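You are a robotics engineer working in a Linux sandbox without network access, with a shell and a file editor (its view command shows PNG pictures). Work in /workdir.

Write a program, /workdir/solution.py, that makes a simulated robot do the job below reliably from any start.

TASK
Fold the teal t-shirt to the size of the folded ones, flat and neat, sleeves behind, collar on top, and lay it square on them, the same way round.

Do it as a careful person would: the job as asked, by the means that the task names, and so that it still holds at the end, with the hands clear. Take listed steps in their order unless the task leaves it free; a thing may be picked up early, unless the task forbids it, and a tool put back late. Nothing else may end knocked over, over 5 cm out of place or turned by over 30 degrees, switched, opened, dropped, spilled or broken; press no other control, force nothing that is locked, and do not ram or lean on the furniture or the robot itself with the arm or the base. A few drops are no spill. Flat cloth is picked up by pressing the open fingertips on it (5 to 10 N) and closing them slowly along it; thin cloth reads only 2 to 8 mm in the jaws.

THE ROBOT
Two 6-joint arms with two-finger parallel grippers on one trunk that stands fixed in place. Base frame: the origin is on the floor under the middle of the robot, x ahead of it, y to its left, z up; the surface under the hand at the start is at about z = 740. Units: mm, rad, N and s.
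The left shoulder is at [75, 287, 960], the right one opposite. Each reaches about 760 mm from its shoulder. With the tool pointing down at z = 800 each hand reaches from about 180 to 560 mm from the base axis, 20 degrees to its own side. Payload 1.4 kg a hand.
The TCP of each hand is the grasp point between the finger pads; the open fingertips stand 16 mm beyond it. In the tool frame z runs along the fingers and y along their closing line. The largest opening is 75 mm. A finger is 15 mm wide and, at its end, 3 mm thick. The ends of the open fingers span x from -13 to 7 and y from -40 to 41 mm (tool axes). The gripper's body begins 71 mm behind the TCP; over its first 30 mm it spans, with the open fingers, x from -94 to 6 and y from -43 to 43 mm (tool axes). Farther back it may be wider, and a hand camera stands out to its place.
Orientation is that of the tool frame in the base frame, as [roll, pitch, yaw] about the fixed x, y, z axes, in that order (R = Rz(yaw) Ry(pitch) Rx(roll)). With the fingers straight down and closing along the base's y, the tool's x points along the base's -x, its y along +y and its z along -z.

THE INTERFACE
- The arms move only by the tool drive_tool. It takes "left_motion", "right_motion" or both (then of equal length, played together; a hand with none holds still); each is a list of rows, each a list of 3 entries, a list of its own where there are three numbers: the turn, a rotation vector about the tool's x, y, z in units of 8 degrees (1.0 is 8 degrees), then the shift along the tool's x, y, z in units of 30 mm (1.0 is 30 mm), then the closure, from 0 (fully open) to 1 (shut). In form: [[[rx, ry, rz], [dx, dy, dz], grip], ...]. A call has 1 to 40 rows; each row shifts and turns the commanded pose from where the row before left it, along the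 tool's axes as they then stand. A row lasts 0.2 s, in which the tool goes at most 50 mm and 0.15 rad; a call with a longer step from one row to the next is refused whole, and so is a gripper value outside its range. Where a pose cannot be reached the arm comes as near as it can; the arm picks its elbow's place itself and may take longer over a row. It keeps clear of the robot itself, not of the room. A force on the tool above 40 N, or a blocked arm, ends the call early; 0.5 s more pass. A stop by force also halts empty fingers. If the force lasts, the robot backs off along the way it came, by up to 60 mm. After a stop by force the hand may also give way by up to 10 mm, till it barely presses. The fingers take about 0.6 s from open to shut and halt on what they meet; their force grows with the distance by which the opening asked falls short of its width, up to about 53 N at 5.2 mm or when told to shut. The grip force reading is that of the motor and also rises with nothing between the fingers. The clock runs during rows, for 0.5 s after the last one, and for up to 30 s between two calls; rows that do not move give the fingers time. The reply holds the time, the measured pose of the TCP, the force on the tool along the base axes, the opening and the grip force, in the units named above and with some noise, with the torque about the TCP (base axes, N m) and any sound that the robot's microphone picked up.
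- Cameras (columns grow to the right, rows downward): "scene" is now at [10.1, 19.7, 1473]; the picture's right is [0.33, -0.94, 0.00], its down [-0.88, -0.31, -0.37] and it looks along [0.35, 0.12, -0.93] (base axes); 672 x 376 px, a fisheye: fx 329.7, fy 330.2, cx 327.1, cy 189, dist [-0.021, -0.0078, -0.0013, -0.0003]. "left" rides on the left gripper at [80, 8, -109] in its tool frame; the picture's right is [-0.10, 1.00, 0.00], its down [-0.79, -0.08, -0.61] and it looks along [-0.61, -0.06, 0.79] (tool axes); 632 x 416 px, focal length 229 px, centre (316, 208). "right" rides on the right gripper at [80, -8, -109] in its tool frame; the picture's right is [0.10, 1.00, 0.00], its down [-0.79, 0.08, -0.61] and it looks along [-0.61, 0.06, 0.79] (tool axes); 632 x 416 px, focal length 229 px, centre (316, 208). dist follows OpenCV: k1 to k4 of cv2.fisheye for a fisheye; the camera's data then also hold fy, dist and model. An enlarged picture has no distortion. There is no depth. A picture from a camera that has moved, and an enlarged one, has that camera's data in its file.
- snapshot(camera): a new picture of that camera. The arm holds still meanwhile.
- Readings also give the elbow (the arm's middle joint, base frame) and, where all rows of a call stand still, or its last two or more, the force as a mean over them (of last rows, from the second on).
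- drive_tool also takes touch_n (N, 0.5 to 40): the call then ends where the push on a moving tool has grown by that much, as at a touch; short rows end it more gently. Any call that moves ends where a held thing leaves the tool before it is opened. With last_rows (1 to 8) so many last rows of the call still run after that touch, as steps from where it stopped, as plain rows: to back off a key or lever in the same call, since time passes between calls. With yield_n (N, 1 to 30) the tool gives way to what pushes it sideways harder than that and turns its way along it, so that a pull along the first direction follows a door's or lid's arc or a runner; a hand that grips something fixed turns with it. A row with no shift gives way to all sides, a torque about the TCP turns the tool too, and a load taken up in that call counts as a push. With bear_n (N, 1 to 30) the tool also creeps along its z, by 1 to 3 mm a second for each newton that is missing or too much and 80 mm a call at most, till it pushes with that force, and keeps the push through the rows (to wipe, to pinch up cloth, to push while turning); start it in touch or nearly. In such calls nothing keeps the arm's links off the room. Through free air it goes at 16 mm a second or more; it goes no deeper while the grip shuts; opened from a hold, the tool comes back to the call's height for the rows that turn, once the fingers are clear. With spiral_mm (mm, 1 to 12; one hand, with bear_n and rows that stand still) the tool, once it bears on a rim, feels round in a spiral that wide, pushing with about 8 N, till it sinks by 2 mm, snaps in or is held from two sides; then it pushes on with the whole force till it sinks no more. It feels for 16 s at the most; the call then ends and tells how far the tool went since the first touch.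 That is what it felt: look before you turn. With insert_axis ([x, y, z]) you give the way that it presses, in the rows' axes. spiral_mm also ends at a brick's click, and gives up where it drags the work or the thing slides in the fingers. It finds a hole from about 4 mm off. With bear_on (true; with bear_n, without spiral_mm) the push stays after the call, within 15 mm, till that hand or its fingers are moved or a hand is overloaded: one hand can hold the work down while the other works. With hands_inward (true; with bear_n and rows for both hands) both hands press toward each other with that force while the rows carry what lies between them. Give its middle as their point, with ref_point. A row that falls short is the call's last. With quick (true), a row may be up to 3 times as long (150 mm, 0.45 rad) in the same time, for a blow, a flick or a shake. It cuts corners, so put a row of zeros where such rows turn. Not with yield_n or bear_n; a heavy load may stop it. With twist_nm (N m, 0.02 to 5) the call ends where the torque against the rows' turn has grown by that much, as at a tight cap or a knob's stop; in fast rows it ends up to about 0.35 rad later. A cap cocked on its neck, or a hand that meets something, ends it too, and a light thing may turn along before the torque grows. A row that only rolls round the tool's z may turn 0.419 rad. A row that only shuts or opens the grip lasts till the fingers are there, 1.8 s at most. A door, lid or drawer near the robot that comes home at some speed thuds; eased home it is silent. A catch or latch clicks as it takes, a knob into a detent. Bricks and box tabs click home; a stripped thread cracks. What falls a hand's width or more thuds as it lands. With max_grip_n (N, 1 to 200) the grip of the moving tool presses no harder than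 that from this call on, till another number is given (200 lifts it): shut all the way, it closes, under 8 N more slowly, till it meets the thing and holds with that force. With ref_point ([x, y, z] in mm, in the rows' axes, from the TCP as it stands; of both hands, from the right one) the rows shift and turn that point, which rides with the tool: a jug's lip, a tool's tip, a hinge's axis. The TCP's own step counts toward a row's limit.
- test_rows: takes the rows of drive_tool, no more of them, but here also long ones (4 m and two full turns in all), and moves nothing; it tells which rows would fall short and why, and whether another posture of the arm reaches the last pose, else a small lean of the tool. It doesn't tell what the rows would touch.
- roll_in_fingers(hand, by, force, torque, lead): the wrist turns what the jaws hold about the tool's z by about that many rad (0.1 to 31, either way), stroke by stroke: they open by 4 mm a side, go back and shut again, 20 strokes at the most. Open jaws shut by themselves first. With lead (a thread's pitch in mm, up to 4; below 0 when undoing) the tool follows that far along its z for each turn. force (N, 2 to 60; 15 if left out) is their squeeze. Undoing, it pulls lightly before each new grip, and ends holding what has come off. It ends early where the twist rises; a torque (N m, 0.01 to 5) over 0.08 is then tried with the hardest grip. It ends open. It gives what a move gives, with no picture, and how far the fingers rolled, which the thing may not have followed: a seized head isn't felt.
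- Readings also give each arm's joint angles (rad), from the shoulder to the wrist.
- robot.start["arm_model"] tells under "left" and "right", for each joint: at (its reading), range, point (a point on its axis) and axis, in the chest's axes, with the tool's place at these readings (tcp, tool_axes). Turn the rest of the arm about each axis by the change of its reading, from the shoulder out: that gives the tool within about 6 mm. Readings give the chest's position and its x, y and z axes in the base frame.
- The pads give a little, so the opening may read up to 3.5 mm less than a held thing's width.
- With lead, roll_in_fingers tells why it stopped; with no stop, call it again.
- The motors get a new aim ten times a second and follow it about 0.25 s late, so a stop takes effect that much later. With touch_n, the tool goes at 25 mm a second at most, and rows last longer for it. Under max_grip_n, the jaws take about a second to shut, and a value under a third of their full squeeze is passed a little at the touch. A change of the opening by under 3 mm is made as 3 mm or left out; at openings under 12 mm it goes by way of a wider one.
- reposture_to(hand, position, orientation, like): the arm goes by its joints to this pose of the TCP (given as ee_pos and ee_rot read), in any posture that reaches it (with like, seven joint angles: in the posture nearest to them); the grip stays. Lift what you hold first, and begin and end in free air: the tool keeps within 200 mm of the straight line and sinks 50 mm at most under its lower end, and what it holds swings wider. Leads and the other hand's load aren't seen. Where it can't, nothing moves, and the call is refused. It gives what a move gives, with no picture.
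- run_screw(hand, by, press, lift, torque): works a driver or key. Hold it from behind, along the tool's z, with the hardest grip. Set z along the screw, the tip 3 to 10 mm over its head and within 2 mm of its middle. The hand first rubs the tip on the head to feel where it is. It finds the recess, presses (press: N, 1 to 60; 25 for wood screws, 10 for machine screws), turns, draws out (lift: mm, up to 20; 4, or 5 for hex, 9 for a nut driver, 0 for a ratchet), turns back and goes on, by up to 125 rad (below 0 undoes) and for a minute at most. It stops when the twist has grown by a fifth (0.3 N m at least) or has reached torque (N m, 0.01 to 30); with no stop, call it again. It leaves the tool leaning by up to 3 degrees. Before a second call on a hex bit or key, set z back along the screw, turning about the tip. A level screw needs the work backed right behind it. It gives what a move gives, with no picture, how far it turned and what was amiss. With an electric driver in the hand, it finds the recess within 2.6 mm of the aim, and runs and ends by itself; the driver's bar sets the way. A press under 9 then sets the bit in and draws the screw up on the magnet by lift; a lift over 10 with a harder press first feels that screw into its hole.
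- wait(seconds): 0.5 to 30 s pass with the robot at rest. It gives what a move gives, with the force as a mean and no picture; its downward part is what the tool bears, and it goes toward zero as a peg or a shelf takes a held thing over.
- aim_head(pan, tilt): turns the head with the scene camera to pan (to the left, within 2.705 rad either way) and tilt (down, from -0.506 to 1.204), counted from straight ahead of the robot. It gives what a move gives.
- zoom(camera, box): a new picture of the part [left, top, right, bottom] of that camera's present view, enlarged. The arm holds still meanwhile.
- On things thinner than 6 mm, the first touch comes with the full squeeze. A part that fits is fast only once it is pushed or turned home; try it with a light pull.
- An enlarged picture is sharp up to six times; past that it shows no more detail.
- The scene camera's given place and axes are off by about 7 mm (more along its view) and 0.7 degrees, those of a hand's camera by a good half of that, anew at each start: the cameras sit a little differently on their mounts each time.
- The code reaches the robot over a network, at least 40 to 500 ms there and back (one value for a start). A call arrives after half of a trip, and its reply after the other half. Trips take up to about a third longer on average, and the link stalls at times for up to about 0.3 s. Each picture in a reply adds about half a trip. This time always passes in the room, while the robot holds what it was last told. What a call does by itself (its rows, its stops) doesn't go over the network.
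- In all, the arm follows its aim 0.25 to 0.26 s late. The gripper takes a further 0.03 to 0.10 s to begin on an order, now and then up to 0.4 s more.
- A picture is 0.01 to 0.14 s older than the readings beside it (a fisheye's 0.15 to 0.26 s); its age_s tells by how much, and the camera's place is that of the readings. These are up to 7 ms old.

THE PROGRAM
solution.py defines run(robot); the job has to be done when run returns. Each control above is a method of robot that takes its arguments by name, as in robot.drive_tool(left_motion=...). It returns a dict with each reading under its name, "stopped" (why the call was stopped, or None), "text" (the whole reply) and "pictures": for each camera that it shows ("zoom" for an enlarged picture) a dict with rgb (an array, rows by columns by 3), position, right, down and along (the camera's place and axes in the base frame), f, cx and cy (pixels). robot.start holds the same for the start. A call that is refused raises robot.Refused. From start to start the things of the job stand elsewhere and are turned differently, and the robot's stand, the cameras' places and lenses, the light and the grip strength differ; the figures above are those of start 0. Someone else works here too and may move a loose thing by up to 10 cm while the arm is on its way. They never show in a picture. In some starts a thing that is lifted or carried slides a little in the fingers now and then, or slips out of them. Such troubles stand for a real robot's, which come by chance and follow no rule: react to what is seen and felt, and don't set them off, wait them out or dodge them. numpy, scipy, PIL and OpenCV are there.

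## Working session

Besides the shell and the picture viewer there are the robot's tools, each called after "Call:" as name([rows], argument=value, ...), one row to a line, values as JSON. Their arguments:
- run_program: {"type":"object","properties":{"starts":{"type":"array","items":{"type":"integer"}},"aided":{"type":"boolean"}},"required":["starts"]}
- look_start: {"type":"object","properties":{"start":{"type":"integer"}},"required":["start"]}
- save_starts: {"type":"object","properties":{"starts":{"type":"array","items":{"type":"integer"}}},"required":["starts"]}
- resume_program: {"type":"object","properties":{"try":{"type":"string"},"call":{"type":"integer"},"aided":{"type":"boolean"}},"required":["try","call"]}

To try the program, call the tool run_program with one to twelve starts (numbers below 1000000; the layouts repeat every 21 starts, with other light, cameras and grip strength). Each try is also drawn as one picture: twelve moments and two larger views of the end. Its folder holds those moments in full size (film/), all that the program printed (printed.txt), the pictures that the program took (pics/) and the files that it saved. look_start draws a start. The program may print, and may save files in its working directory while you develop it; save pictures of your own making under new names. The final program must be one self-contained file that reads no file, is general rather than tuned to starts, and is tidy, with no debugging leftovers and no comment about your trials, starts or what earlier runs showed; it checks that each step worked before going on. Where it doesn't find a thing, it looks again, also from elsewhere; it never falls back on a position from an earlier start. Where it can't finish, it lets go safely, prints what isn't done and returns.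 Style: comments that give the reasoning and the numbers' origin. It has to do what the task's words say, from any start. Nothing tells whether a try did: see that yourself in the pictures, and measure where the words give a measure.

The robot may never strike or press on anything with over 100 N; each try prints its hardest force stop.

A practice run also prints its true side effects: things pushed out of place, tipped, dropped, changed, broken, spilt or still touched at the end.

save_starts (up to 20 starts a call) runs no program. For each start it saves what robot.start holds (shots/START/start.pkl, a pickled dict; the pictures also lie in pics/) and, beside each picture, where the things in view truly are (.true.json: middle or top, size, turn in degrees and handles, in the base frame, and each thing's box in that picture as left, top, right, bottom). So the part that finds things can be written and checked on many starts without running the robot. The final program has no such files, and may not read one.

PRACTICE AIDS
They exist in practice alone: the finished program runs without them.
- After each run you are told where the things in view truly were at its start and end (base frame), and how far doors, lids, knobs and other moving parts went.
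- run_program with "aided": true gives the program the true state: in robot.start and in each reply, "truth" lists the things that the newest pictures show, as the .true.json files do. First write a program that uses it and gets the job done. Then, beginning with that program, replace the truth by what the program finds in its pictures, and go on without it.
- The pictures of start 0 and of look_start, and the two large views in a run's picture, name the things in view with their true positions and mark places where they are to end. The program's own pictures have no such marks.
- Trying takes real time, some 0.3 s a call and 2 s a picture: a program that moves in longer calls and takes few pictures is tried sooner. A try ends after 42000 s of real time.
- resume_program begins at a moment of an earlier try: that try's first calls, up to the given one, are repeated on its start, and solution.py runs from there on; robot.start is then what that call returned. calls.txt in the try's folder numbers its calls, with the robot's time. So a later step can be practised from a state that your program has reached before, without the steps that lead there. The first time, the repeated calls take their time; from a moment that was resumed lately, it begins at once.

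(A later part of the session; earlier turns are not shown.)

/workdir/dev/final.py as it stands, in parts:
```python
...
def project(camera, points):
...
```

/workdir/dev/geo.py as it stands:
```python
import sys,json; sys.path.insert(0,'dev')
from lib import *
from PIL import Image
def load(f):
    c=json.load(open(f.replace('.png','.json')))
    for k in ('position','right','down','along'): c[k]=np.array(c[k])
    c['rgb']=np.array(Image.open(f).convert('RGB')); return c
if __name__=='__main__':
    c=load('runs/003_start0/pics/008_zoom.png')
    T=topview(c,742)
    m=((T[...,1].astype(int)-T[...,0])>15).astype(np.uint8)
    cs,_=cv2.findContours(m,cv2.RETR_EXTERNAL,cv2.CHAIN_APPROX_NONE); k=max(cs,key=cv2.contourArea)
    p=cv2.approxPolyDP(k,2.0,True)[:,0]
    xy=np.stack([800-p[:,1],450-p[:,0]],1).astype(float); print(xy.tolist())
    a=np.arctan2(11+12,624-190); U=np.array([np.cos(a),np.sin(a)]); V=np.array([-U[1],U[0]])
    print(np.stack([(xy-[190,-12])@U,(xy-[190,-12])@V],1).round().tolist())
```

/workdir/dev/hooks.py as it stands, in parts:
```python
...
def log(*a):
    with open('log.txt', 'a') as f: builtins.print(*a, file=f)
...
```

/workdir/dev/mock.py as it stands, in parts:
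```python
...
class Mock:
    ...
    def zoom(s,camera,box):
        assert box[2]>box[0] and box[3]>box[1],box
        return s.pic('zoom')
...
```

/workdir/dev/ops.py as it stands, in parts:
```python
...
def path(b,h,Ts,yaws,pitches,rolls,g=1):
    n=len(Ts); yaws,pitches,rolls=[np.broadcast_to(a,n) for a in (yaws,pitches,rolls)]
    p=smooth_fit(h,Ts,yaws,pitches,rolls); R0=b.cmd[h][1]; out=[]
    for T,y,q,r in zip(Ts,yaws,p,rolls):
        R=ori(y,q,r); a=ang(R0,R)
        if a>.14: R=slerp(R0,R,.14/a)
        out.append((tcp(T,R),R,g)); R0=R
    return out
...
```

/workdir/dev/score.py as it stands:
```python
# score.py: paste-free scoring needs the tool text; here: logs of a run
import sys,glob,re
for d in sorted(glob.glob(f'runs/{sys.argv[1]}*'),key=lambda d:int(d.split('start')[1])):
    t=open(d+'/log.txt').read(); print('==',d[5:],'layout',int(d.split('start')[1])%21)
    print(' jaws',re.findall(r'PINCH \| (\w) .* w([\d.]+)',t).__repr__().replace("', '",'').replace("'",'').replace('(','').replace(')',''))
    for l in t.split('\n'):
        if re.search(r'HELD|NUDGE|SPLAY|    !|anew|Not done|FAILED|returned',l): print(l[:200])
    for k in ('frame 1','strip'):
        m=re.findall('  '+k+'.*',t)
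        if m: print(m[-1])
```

Call:
run_program(starts=[801,804,806,809,810,812,820,824,828,832,836,837])

```text
start 801: the program ran to its end; ended at 212 s after 102 calls; force stops 0; side effects: none; picture: runs/044_start801/film.png
truly, at the start (base frame, mm): teal t-shirt middle [448.0, -11.0, 742.0], its own corners (two of the hem, then the upper outer ends) [[225.0, -189.0, 742.0], [208.0, 144.0, 742.0], [550.0, 247.0, 743.0], [576.0, -257.0, 743.0]], the middle of its top edge [651.0, 0.0, 742.0], 100% lying open; folded white t-shirt middle [410.0, -454.0, 771.0], turned -76.0 degrees; folded yellow t-shirt middle [420.0, -441.0, 750.0], turned -79.0 degrees
truly, at the end (base frame, mm): teal t-shirt middle [441.0, -479.0, 794.0], its own corners (two of the hem, then the upper outer ends) [[522.0, -447.0, 792.0], [536.0, -471.0, 785.0], [525.0, -464.0, 793.0], [518.0, -500.0, 799.0]], the middle of its top edge [544.0, -477.0, 783.0], 26% lying open; folded white t-shirt middle [415.0, -471.0, 771.0], turned -74.0 degrees; folded yellow t-shirt middle [425.0, -460.0, 750.0], turned -77.0 degrees
Not done: fold the shirt in half onto the pile (the teal shirt isn't in view).

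start 804: the program ran to its end; ended at 191 s after 97 calls; force stops 0; side effects: none; picture: runs/044_start804/film.png
truly, at the start (base frame, mm): teal t-shirt middle [421.0, 0.0, 742.0], its own corners (two of the hem, then the upper outer ends) [[199.0, -178.0, 742.0], [181.0, 155.0, 742.0], [523.0, 259.0, 743.0], [549.0, -246.0, 743.0]], the middle of its top edge [624.0, 11.0, 742.0], 100% lying open; folded white t-shirt middle [353.0, -408.0, 771.0], turned -105.0 degrees; folded yellow t-shirt middle [362.0, -408.0, 750.0], turned -107.0 degrees
truly, at the end (base frame, mm): teal t-shirt middle [338.0, -404.0, 794.0], its own corners (two of the hem, then the upper outer ends) [[451.0, -369.0, 787.0], [427.0, -474.0, 783.0], [396.0, -376.0, 790.0], [395.0, -442.0, 798.0]], the middle of its top edge [440.0, -439.0, 785.0], 28% lying open; folded white t-shirt middle [336.0, -415.0, 771.0], turned -102.0 degrees; folded yellow t-shirt middle [346.0, -417.0, 750.0], turned -105.0 degrees
Not done: fold the shirt in half onto the pile (the teal shirt isn't in view).

start 806: the program ran to its end; ended at 213 s after 105 calls; force stops 0; side effects: none; picture: runs/044_start806/film.png
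truly, at the start (base frame, mm): teal t-shirt middle [521.0, 51.0, 742.0], its own corners (two of the hem, then the upper outer ends) [[299.0, -128.0, 742.0], [281.0, 205.0, 742.0], [623.0, 309.0, 743.0], [649.0, -195.0, 743.0]], the middle of its top edge [724.0, 61.0, 742.0], 100% lying open; folded white t-shirt middle [478.0, -333.0, 771.0], turned -72.0 degrees; folded yellow t-shirt middle [487.0, -322.0, 750.0], turned -75.0 degrees
truly, at the end (base frame, mm): teal t-shirt middle [494.0, -331.0, 797.0], its own corners (two of the hem, then the upper outer ends) [[588.0, -297.0, 786.0], [584.0, -349.0, 783.0], [543.0, -282.0, 794.0], [548.0, -378.0, 802.0]], the middle of its top edge [602.0, -301.0, 780.0], 25% lying open; folded white t-shirt middle [484.0, -329.0, 771.0], turned -80.0 degrees; folded yellow t-shirt middle [495.0, -318.0, 750.0], turned -83.0 degrees
Not done: fold the shirt in half onto the pile (the teal shirt isn't in view).

start 809: the program ran to its end; ended at 208 s after 98 calls; force stops 0; side effects: none; picture: runs/044_start809/film.png
truly, at the start (base frame, mm): teal t-shirt middle [451.0, 48.0, 742.0], its own corners (two of the hem, then the upper outer ends) [[217.0, -115.0, 742.0], [222.0, 218.0, 742.0], [569.0, 299.0, 743.0], [562.0, -206.0, 743.0]], the middle of its top edge [654.0, 45.0, 742.0], 100% lying open; folded white t-shirt middle [337.0, -369.0, 771.0], turned -98.0 degrees; folded yellow t-shirt middle [347.0, -373.0, 750.0], turned -101.0 degrees
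truly, at the end (base frame, mm): teal t-shirt middle [350.0, -378.0, 793.0], its own corners (two of the hem, then the upper outer ends) [[453.0, -344.0, 786.0], [425.0, -415.0, 786.0], [430.0, -360.0, 789.0], [403.0, -426.0, 800.0]], the middle of its top edge [457.0, -403.0, 771.0], 29% lying open; folded white t-shirt middle [339.0, -369.0, 771.0], turned -98.0 degrees; folded yellow t-shirt middle [349.0, -373.0, 750.0], turned -101.0 degrees
Folded to [233. 205.] mm on a pile of [229. 188.] mm; near, right, far and left edge stand out by [-19.  19.  23.  -2.] mm.
Done.

start 810: the program ran to its end; ended at 211 s after 93 calls; force stops 0; side effects: none; picture: runs/044_start810/film.png
truly, at the start (base frame, mm): teal t-shirt middle [421.0, 50.0, 742.0], its own corners (two of the hem, then the upper outer ends) [[199.0, -128.0, 742.0], [181.0, 205.0, 742.0], [523.0, 309.0, 743.0], [549.0, -196.0, 743.0]], the middle of its top edge [624.0, 61.0, 742.0], 100% lying open; folded white t-shirt middle [409.0, -367.0, 771.0], turned -81.0 degrees; folded yellow t-shirt middle [420.0, -356.0, 750.0], turned -84.0 degrees
truly, at the end (base frame, mm): teal t-shirt middle [430.0, -385.0, 795.0], its own corners (two of the hem, then the upper outer ends) [[505.0, -345.0, 791.0], [546.0, -418.0, 779.0], [489.0, -344.0, 798.0], [479.0, -442.0, 803.0]], the middle of its top edge [536.0, -359.0, 777.0], 26% lying open; folded white t-shirt middle [415.0, -382.0, 771.0], turned -76.0 degrees; folded yellow t-shirt middle [425.0, -370.0, 750.0], turned -79.0 degrees
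Not done: fold the shirt in half onto the pile (the teal shirt isn't in view).

start 812: the program ran to its end; ended at 218 s after 104 calls; force stops 0; side effects: none; picture: runs/044_start812/film.png
truly, at the start (base frame, mm): teal t-shirt middle [412.0, 53.0, 742.0], its own corners (two of the hem, then the upper outer ends) [[183.0, -117.0, 742.0], [178.0, 216.0, 742.0], [523.0, 307.0, 743.0], [530.0, -198.0, 743.0]], the middle of its top edge [615.0, 56.0, 742.0], 100% lying open; folded white t-shirt middle [304.0, -371.0, 771.0], turned -102.0 degrees; folded yellow t-shirt middle [314.0, -373.0, 750.0], turned -105.0 degrees
truly, at the end (base frame, mm): teal t-shirt middle [327.0, -362.0, 796.0], its own corners (two of the hem, then the upper outer ends) [[445.0, -327.0, 791.0], [416.0, -406.0, 788.0], [395.0, -329.0, 791.0], [366.0, -393.0, 797.0]], the middle of its top edge [431.0, -382.0, 785.0], 27% lying open; folded white t-shirt middle [331.0, -372.0, 771.0], turned -100.0 degrees; folded yellow t-shirt middle [339.0, -375.0, 750.0], turned -103.0 degrees
Folded to [225. 201.] mm on a pile of [226. 186.] mm; near, right, far and left edge stand out by [-6. -4.  4. 19.] mm.
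Done.

start 820: the program ran to its end; ended at 254 s after 114 calls; force stops 1, the hardest at 40 N; side effects: none; picture: runs/044_start820/film.png
truly, at the start (base frame, mm): teal t-shirt middle [421.0, 50.0, 742.0], its own corners (two of the hem, then the upper outer ends) [[199.0, -128.0, 742.0], [181.0, 205.0, 742.0], [523.0, 309.0, 743.0], [549.0, -196.0, 743.0]], the middle of its top edge [624.0, 61.0, 742.0], 100% lying open; folded white t-shirt middle [289.0, -291.0, 771.0], turned -93.0 degrees; folded yellow t-shirt middle [299.0, -290.0, 750.0], turned -95.0 degrees
truly, at the end (base frame, mm): teal t-shirt middle [304.0, -288.0, 795.0], its own corners (two of the hem, then the upper outer ends) [[409.0, -260.0, 788.0], [397.0, -294.0, 792.0], [377.0, -254.0, 792.0], [339.0, -351.0, 803.0]], the middle of its top edge [414.0, -286.0, 789.0], 25% lying open; folded white t-shirt middle [306.0, -292.0, 771.0], turned -93.0 degrees; folded yellow t-shirt middle [311.0, -291.0, 750.0], turned -94.0 degrees
Folded to [233. 188.] mm on a pile of [228. 187.] mm; near, right, far and left edge stand out by [-7.  1. 12.  0.] mm.
Done.

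start 824: the program ran to its end; ended at 235 s after 117 calls; force stops 0; side effects: none; picture: runs/044_start824/film.png
truly, at the start (base frame, mm): teal t-shirt middle [421.0, -50.0, 742.0], its own corners (two of the hem, then the upper outer ends) [[199.0, -228.0, 742.0], [181.0, 104.0, 742.0], [523.0, 208.0, 743.0], [549.0, -296.0, 743.0]], the middle of its top edge [624.0, -39.0, 742.0], 100% lying open; folded white t-shirt middle [306.0, -453.0, 771.0], turned -75.0 degrees; folded yellow t-shirt middle [316.0, -441.0, 750.0], turned -78.0 degrees
truly, at the end (base frame, mm): teal t-shirt middle [303.0, -457.0, 797.0], its own corners (two of the hem, then the upper outer ends) [[408.0, -437.0, 787.0], [395.0, -431.0, 797.0], [336.0, -384.0, 789.0], [347.0, -503.0, 806.0]], the middle of its top edge [411.0, -431.0, 795.0], 23% lying open; folded white t-shirt middle [310.0, -453.0, 771.0], turned -71.0 degrees; folded yellow t-shirt middle [319.0, -445.0, 750.0], turned -73.0 degrees
Folded to [235. 179.] mm on a pile of [230. 187.] mm; near, right, far and left edge stand out by [-7. -2. 11. -7.] mm.
Done.

start 828: the program ran to its end; ended at 214 s after 104 calls; force stops 0; side effects: none; picture: runs/044_start828/film.png
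truly, at the start (base frame, mm): teal t-shirt middle [521.0, 50.0, 742.0], its own corners (two of the hem, then the upper outer ends) [[299.0, -128.0, 742.0], [281.0, 204.0, 742.0], [623.0, 308.0, 743.0], [649.0, -196.0, 743.0]], the middle of its top edge [724.0, 61.0, 742.0], 100% lying open; folded white t-shirt middle [481.0, -329.0, 771.0], turned -103.0 degrees; folded yellow t-shirt middle [491.0, -330.0, 750.0], turned -106.0 degrees
truly, at the end (base frame, mm): teal t-shirt middle [462.0, -321.0, 794.0], its own corners (two of the hem, then the upper outer ends) [[577.0, -304.0, 787.0], [565.0, -363.0, 789.0], [525.0, -284.0, 791.0], [537.0, -347.0, 792.0]], the middle of its top edge [563.0, -343.0, 790.0], 27% lying open; folded white t-shirt middle [467.0, -335.0, 771.0], turned -102.0 degrees; folded yellow t-shirt middle [477.0, -337.0, 750.0], turned -105.0 degrees
Folded to [227. 212.] mm on a pile of [225. 187.] mm; near, right, far and left edge stand out by [-0. -7.  2. 32.] mm.
Not done: the shirt isn't within 25 mm of the pile's size; the shirt isn't within 25 mm of the pile's edges.

start 832: the program ran to its end; ended at 238 s after 105 calls; force stops 0; side effects: none; picture: runs/044_start832/film.png
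truly, at the start (base frame, mm): teal t-shirt middle [421.0, 100.0, 742.0], its own corners (two of the hem, then the upper outer ends) [[199.0, -78.0, 742.0], [181.0, 255.0, 742.0], [523.0, 359.0, 743.0], [549.0, -146.0, 743.0]], the middle of its top edge [624.0, 111.0, 742.0], 100% lying open; folded white t-shirt middle [276.0, -231.0, 771.0], turned -88.0 degrees; folded yellow t-shirt middle [286.0, -227.0, 750.0], turned -91.0 degrees
truly, at the end (base frame, mm): teal t-shirt middle [281.0, -229.0, 796.0], its own corners (two of the hem, then the upper outer ends) [[385.0, -173.0, 793.0], [373.0, -231.0, 788.0], [341.0, -212.0, 791.0], [328.0, -274.0, 802.0]], the middle of its top edge [385.0, -210.0, 785.0], 26% lying open; folded white t-shirt middle [289.0, -237.0, 771.0], turned -87.0 degrees; folded yellow t-shirt middle [298.0, -229.0, 750.0], turned -89.0 degrees
Folded to [233. 184.] mm on a pile of [226. 186.] mm; near, right, far and left edge stand out by [-4. -8. 10.  6.] mm.
Done.

start 836: the program ran to its end; ended at 187 s after 89 calls; force stops 0; side effects: none; picture: runs/044_start836/film.png
truly, at the start (base frame, mm): teal t-shirt middle [471.0, 101.0, 742.0], its own corners (two of the hem, then the upper outer ends) [[249.0, -78.0, 742.0], [231.0, 255.0, 742.0], [573.0, 359.0, 743.0], [599.0, -146.0, 743.0]], the middle of its top edge [674.0, 111.0, 742.0], 100% lying open; folded white t-shirt middle [372.0, -275.0, 771.0], turned -99.0 degrees; folded yellow t-shirt middle [382.0, -278.0, 750.0], turned -101.0 degrees
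truly, at the end (base frame, mm): teal t-shirt middle [367.0, -272.0, 795.0], its own corners (two of the hem, then the upper outer ends) [[459.0, -271.0, 788.0], [453.0, -312.0, 785.0], [438.0, -231.0, 797.0], [420.0, -321.0, 799.0]], the middle of its top edge [473.0, -301.0, 783.0], 27% lying open; folded white t-shirt middle [372.0, -275.0, 771.0], turned -99.0 degrees; folded yellow t-shirt middle [382.0, -278.0, 750.0], turned -101.0 degrees
Folded to [233. 194.] mm on a pile of [229. 188.] mm; near, right, far and left edge stand out by [-4.  6.  7.  0.] mm.
Done.

start 837: the program ran to its end; ended at 212 s after 99 calls; force stops 0; side effects: none; picture: runs/044_start837/film.png
truly, at the start (base frame, mm): teal t-shirt middle [421.0, 0.0, 742.0], its own corners (two of the hem, then the upper outer ends) [[199.0, -178.0, 742.0], [181.0, 155.0, 742.0], [523.0, 259.0, 743.0], [549.0, -246.0, 743.0]], the middle of its top edge [624.0, 11.0, 742.0], 100% lying open; folded white t-shirt middle [287.0, -370.0, 771.0], turned -94.0 degrees; folded yellow t-shirt middle [297.0, -371.0, 750.0], turned -97.0 degrees
truly, at the end (base frame, mm): teal t-shirt middle [320.0, -383.0, 798.0], its own corners (two of the hem, then the upper outer ends) [[427.0, -360.0, 786.0], [408.0, -430.0, 786.0], [385.0, -357.0, 796.0], [341.0, -449.0, 807.0]], the middle of its top edge [432.0, -391.0, 784.0], 25% lying open; folded white t-shirt middle [323.0, -373.0, 771.0], turned -96.0 degrees; folded yellow t-shirt middle [333.0, -376.0, 750.0], turned -99.0 degrees
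Folded to [226. 198.] mm on a pile of [231. 191.] mm; near, right, far and left edge stand out by [-18.  11.  13.  -4.] mm.
Done.
```

```bash
cd /workdir; python3 dev/score.py 044 | cut -c1-170; python3 dev/over.py 044 6 1.0 align:0,faults 773,797
```

```text
== 044_start801 layout 3
 jaws [l0.0, l2.1, r3.2, l2.3, r4.4, l6.7, r6.8, r75.0]
SPLAY 3.0
  NUDGE [ 2.4 45.9  0. ] [ 0.6 12.   0. ]
  returned True [ 406.5 -481.1    0. ] 22 home [ 402.5 -461.9    0. ]
Not done: fold the shirt in half onto the pile (the teal shirt isn't in view).
  frame 1 [204.4 -99.8   0. ] 10.5 167.5 v [-58. 168.] [-61. 168.] [-80. 206.]
  strip [635.5  44.1   0. ] 2.3 v [-67.  71.] [-75.  74.] [-79.  79.] [-86.  88.] [-90.  90.] sun [[-132.6    1.5]]
== 044_start804 layout 6
 jaws [l3.1, r4.3, l3.5, r5.5, l6.2, r7.0, r74.9]
SPLAY 3.0
    ! stopped in row 15 (left hand): the held thing left the tool; the commanded pose is now the measured one
  returned True [ 332.6 -407.5    0. ] -12 home [ 350.2 -398.4    0. ]
Not done: fold the shirt in half onto the pile (the teal shirt isn't in view).
  frame 1 [201.8 -28.8   0. ] 2.0 165.4 v [-68. 166.] [-72. 165.] [-77. 189.]
  strip [653.4  21.3   0. ] 5.6 v [-83.  85.] [-83.  83.] [-82.  82.] [-81.  87.] [-80.  81.] sun [[-138.7   -3. ]]
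== 044_start806 layout 8
 jaws [l3.6, r2.4, l3.4, r3.8, l8.2, r6.5, r74.6]
SPLAY 3.0
  NUDGE [0.3 5.3 0. ] [0.1 1.4 0. ]
  returned True [ 462.2 -327.9    0. ] 10 home [ 459.2 -331.6    0. ]
Not done: fold the shirt in half onto the pile (the teal shirt isn't in view).
  frame 1 [232.6  -0.1   0. ] 3.0 162.7 v [-66. 163.] [-68. 163.] [-71. 181.]
  strip [668.7  28.6   0. ] 5.8 v [-76.  77.] [-77.  78.] [-78.  78.] [-76.  87.] [-75.  77.] sun [[-126.3   -5.7]]
== 044_start809 layout 11
 jaws [l2.2, r3.6, l4.0, r3.6, l6.4, r7.0, r74.2]
SPLAY 3.0
  NUDGE [ 1.  19.1  0. ] [0.3 5.  0. ]
  HELD [  0.  -14.6]
  NUDGE [-2.6  6.1  0. ] [-2.6  6.1  0. ]
  returned True [ 331.7 -375.2    0. ] -8 home [ 329.6 -375.2    0. ]
  frame 1 [200.9   5.6   0. ] -0.7 164.7 v [-69. 165.] [-78. 165.] [-84. 195.]
  strip [638.9  22.4   0. ] 5.8 v [-80.  79.] [-83.  84.] [-86.  86.] [-87.  88.] [-88.  89.] sun [[-128.4   -3.8]]
== 044_start810 layout 12
 jaws [l4.3, r3.2, l4.6, r3.7, l6.2, r7.2, r74.4]
SPLAY 3.0
  NUDGE [0.3 5.6 0. ] [0.1 1.5 0. ]
  returned True [ 418.3 -401.7    0. ] 19 home [ 408.8 -381.6    0. ]
Not done: fold the shirt in half onto the pile (the teal shirt isn't in view).
  frame 1 [183.    9.6   0. ] 2.1 167.9 v [-63. 168.] [-65. 168.] [-66. 203.]
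  strip [640.1  27.7   0. ] 4.2 v [-84.  85.] [-86.  85.] [-85.  86.] [-82.  83.] [-82.  80.] sun [[-133.1    0.3]]
== 044_start812 layout 14
 jaws [l3.9, r4.3, l4.7, r4.7, l6.6, r8.2, r74.9]
SPLAY 3.0
    ! stopped in row 15 (left hand): the held thing left the tool; the commanded pose is now the measured one
    ! stopped in row 7 (right hand): the held thing left the tool; the commanded pose is now the measured one
  HELD [15.3  7.4]
  NUDGE [-18.6  -0.4  -0. ] [-18.6  -0.4  -0. ]
  returned True [ 329.  -355.4    0. ] -10 home [ 301.9 -354.1    0. ]
  frame 1 [187.7  22.2   0. ] -0.5 163.2 v [-79. 163.] [-79. 163.] [-71. 183.]
  strip [644.8  38.5   0. ] 8.7 v [-85.  85.] [-84.  85.] [-83.  83.] [-83.  83.] [-82.  78.] sun [[-127.8   -5.9]]
== 044_start820 layout 1
 jaws [l2.3, r2.8, l3.3, r5.1, l5.8, r6.0, r60.1, r60.1]
SPLAY 11.0
    ! stopped in row 10 (left hand): the held thing left the tool; the commanded pose is now the measured one
    ! stopped in row 16 (left hand): the held thing left the tool; the commanded pose is now the measured one
  HELD [9.  1.3]
  NUDGE [-12.    0.1  -0. ] [-12.    0.1  -0. ]
    ! stopped in row 10 (right hand): the force on the tool passed its limit at 40 N (the readings are from after the stop); the commanded pose is now the measured one
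  returned True [ 308.2 -294.7    0. ] -1 home [ 290.8 -293.4    0. ]
  frame 1 [202.9   0.9   0. ] 3.8 164.7 v [-65. 165.] [-69. 165.] [-74. 176.]
  strip [643.2  15.2   0. ] 5.0 v [-77.  78.] [-79.  79.] [-81.  80.] [-81.  84.] [-81.  85.] sun [[-135.8   -0.9]]
== 044_start824 layout 5
 jaws [l2.2, r2.9, l4.7, r3.6, l7.2, r7.2, r74.9, r59.8]
SPLAY 11.0
  NUDGE [ 1.1 20.8  0. ] [0.3 5.4 0. ]
  HELD [18.8  2.6]
  NUDGE [-21.5  -3.8  -0. ] [-21.5  -3.8  -0. ]
  returned True [ 325.8 -458.6    0. ] 23 home [ 321.  -456.6    0. ]
  frame 1 [219.5 -33.3   0. ] 7.2 164.1 v [-68. 164.] [-71. 164.] [-71. 159.]
  strip [639.9  29.5   0. ] 3.9 v [-78.  79.] [-79.  79.] [-79.  79.] [-80.  83.] [-80.  78.] sun [[-136.3   -3.1]]
== 044_start828 layout 9
 jaws [l3.4, r2.7, l4.9, r5.3, l7.6, r8.7, r74.9]
SPLAY 11.0
    ! stopped in row 16 (right hand): the held thing left the tool; the commanded pose is now the measured one
  HELD [14.8 -1.2]
  NUDGE [-17.7   1.8   0. ] [-17.7   1.8   0. ]
  returned True [ 462.8 -346.1    0. ] -11 home [ 478.6 -337.4    0. ]
Not done: the shirt isn't within 25 mm of the pile's size; the shirt isn't within 25 mm of the pile's edges.
  frame 1 [248.8  -2.4   0. ] 2.8 162.5 v [-70. 163.] [-71. 162.] [-71. 183.]
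  strip [697.5  42.5   0. ] 9.8 v [-77.  80.] [-78.  78.] [-78.  78.] [-76.  86.] [-76.  77.] sun [[-136.6   -1.4]]
== 044_start832 layout 13
 jaws [l2.3, r2.5, l3.5, r4.6, l8.1, r6.4, r60.3]
SPLAY 11.0
    ! stopped in row 10 (left hand): the held thing left the tool; the commanded pose is now the measured one
  NUDGE [0.4 7.4 0. ] [0.1 1.9 0. ]
  HELD [ 5.7 14.8]
  NUDGE [-8.8 -5.7 -0. ] [-8.8 -5.7 -0. ]
  returned True [ 284.2 -224.8    0. ] 2 home [ 273.7 -220.7    0. ]
  frame 1 [199.7  12.4   0. ] 2.7 163.8 v [-68. 164.] [-76. 164.] [-77. 178.]
  strip [634.6  27.1   0. ] 6.6 v [-81.  82.] [-83.  84.] [-84.  84.] [-84.  84.] [-84.  81.] sun [[-134.8   -0.3]]
== 044_start836 layout 17
 jaws [l2.7, r3.0, l4.8, r5.1, l6.9, r7.2]
SPLAY 11.0
  NUDGE [0.5 9.5 0. ] [0.1 2.5 0. ]
  HELD [ 1.1 -9. ]
  NUDGE [-3.5  4.2  0. ] [-3.5  4.2  0. ]
  returned True [ 372.3 -280.     0. ] -9 home [ 372.7 -280.3    0. ]
  frame 1 [204.7  17.6   0. ] 1.3 163.9 v [-67. 164.] [-70. 164.] [-72. 203.]
  strip [663.6  32.8   0. ] 5.6 v [-78.  81.] [-79.  78.] [-79.  78.] [-78.  83.] [-80.  81.] sun [[-134.1   -3.8]]
== 044_start837 layout 18
 jaws [l4.0, r2.3, l3.6, r4.6, l6.9, r6.6, r74.6]
SPLAY 11.0
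  HELD [ 5.4 -9.6]
  NUDGE [-8.   4.5  0. ] [-8.   4.5  0. ]
  returned True [ 323.1 -392.1    0. ] -6 home [ 287.5 -390.3    0. ]
  frame 1 [197.4 -53.4   0. ] 3.6 167.4 v [-59. 168.] [-72. 168.] [-75. 184.]
  strip [642.   21.9   0. ] 4.1 v [-82.  83.] [-83.  83.] [-83.  84.] [-83.  84.] [-83.  81.] sun [[-135.4   -2.2]]
(1320, 1740, 3)
```

View /workdir/pics/sheet.png

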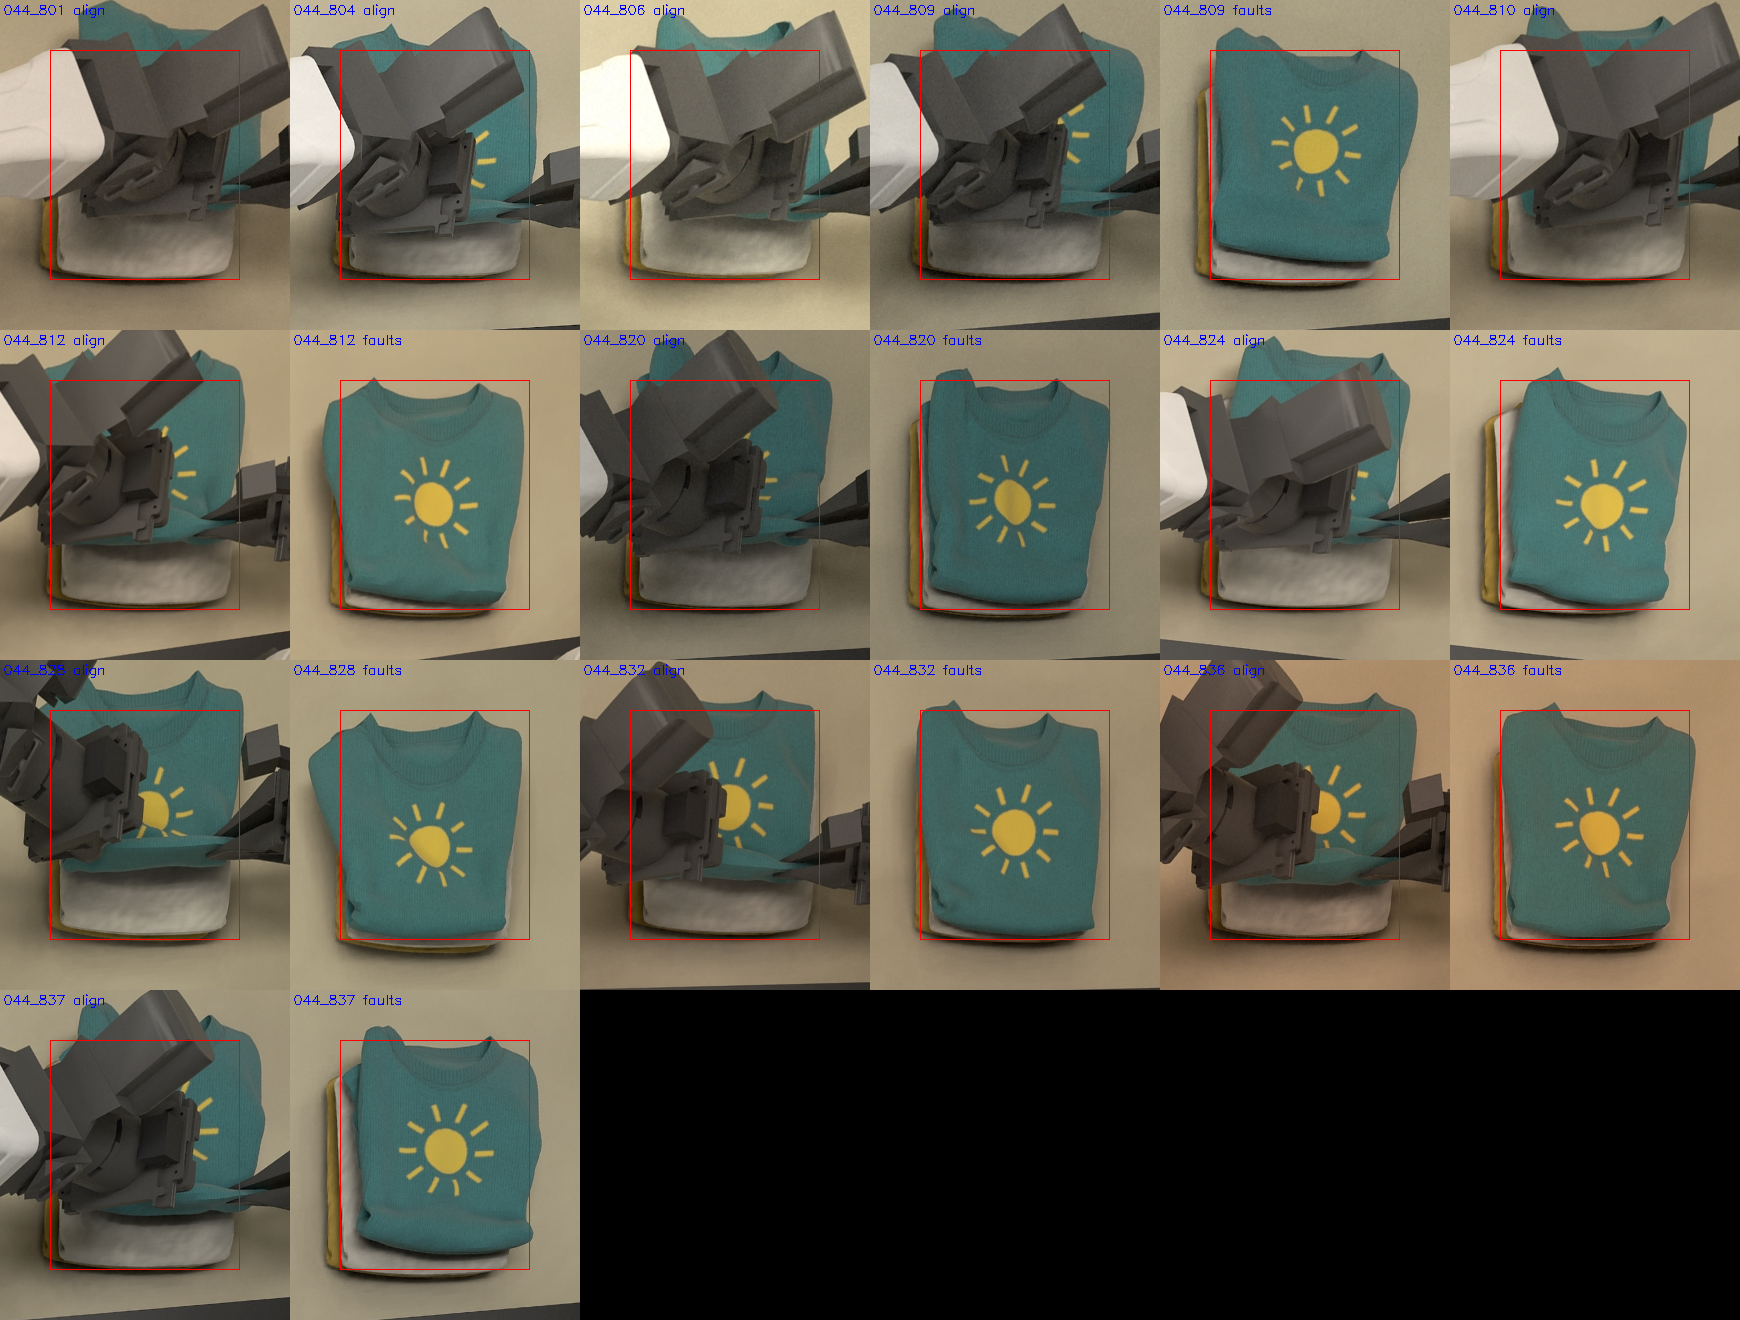

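```bash
cd /workdir && python3 - <<'E'
import sys,glob,re; sys.path.insert(0,'dev')
from geo import load,project
import numpy as np, cv2
ims=[]; sc=.72
for d in sorted(glob.glob('runs/044_*')):
    txt=open(d+'/log.txt').read()
    fs=sorted(glob.glob(d+'/pics/*zoom.png')); names=re.findall(r'PIC (\S+)',txt)
    k=names.index('see_strip')
    for w in (k-1,k):
        c=load(fs[w]); X,Y=np.meshgrid(np.arange(730,180,-1/sc),np.arange(180,-130,-1/sc),indexing='ij')
        uv=project(c,np.stack([X,Y,X*0+748],-1)).astype(np.float32); im=cv2.remap(c['rgb'],uv[...,0],uv[...,1],1)
        im=np.ascontiguousarray((255*(im/255.)**.7).astype(np.uint8)); cv2.putText(im,d[-3:],(3,14),0,.5,(255,0,0),1)
        for y in (-100,0,100): cv2.line(im,(int((180-y)*sc),0),(int((180-y)*sc),2000),(255,0,0),1)
        ims.append(im)
S=np.vstack([np.hstack(ims[i:i+8]) for i in range(0,24,8)]); cv2.imwrite('pics/sheetA.png',S[...,::-1])
ims=[]
for d in sorted(glob.glob('runs/044_*'))+sorted(glob.glob('runs/043_*')):
    fs=sorted(glob.glob(d+'/pics/*zoom.png')); names=re.findall(r'PIC (\S+)',open(d+'/log.txt').read())
    f=fs[names.index('on_hold')]
    im=cv2.imread(f); im=cv2.resize(im,(280,230)); im=(255*(im/255.)**.7).astype(np.uint8); cv2.putText(im,d[-3:],(3,14),0,.5,(0,0,255),1); ims.append(im)
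cv2.imwrite('pics/sheet.png',np.vstack([np.hstack(ims[i:i+6]) for i in range(0,len(ims),6)]))
E
tail -28 runs/044_start820/log.txt | cut -c1-170
```

```text
[95 t=211] release | l 267,-228,814 a-94,44,10 e-1,4,-5 F1,-3,-1 w27.9 | r 261,-339,817 a-93,-26,9 e0,-1,5 F1,-0,-0 w28.1
[96 t=213] release | l 273,-194,896 a-92,45,11 e3,-1,-3 F1,0,-1 w27.9 | r 261,-380,892 a-93,-25,10 e2,-2,0 F1,1,-2 w28.1
[97 t=218] travel | l 290,443,881 a-0,0,0 e0,3,1 F2,1,1 w27.9 | r 270,-618,887 a-30,0,-0 e-0,2,7 F0,3,1 w28.1
PIC faults
Folded to [233. 188.] mm on a pile of [228. 187.] mm; near, right, far and left edge stand out by [-7.  1. 12.  0.] mm.
PIC return_pile
[100 t=223] travel | r 514,-285,835 a-4,-2,1 e-1,-2,5 F-2,-0,1 w60.1
[101 t=225] push_pile | r 513,-282,762 a-3,-5,0 e-1,1,4 F-6,0,1 w60.1
[102 t=228] push_pile* | r 513,-282,744 a-3,-5,0 e-0,1,3 F-4,-0,1 w60.1
[102 t=228] PINCH | r 513,-282,740 a-3,-5,0 e-0,1,3 F-4,-0,1 w60.1
    ! stopped in row 10 (right hand): the force on the tool passed its limit at 40 N (the readings are from after the stop); the commanded pose is now the measured one
[103 t=231] push_pile* | r 484,-286,737 a-1,-12,-0 e0,0,0 F-4,0,2 w60.1
[104 t=233] push_pile | r 524,-286,822 a-2,1,2 e6,-2,-4 F5,0,-0 w60.1
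[105 t=236] travel | r 273,-619,873 a-30,0,1 e3,1,-7 F2,-3,0 w60.1
  pushed False [-31.7  -1.7   0. ] 1.7098159790039062 from [ 347.5 -291.7    0. ]
PIC return_pile
PIC return_pile
[108 t=241] travel | r 510,-290,830 a-3,-3,2 e2,-2,0 F-4,0,1 w60.1
[109 t=243] push_pile | r 511,-288,759 a-2,-6,1 e2,1,1 F-4,-0,0 w60.1
[110 t=246] push_pile* | r 510,-287,741 a-2,-5,1 e4,1,2 F0,-0,1 w60.1
[110 t=246] PINCH | r 510,-287,740 a-2,-5,1 e4,1,2 F0,-0,1 w60.1
[111 t=248] push_pile* | r 427,-293,752 a-1,-20,0 e3,-1,1 F5,1,-0 w60.1
[112 t=251] push_pile | r 464,-292,840 a-1,-11,1 e5,-2,-2 F4,0,-0 w60.1
[113 t=254] travel | r 272,-620,874 a-31,0,0 e2,-0,-6 F2,-2,1 w60.1
  pushed False [-26.7  -0.7   0. ] 0.99365234375 from [ 342.5 -292.7    0. ]
PIC return_pile
  returned True [ 308.2 -294.7    0. ] -1 home [ 290.8 -293.4    0. ]
Done.
```

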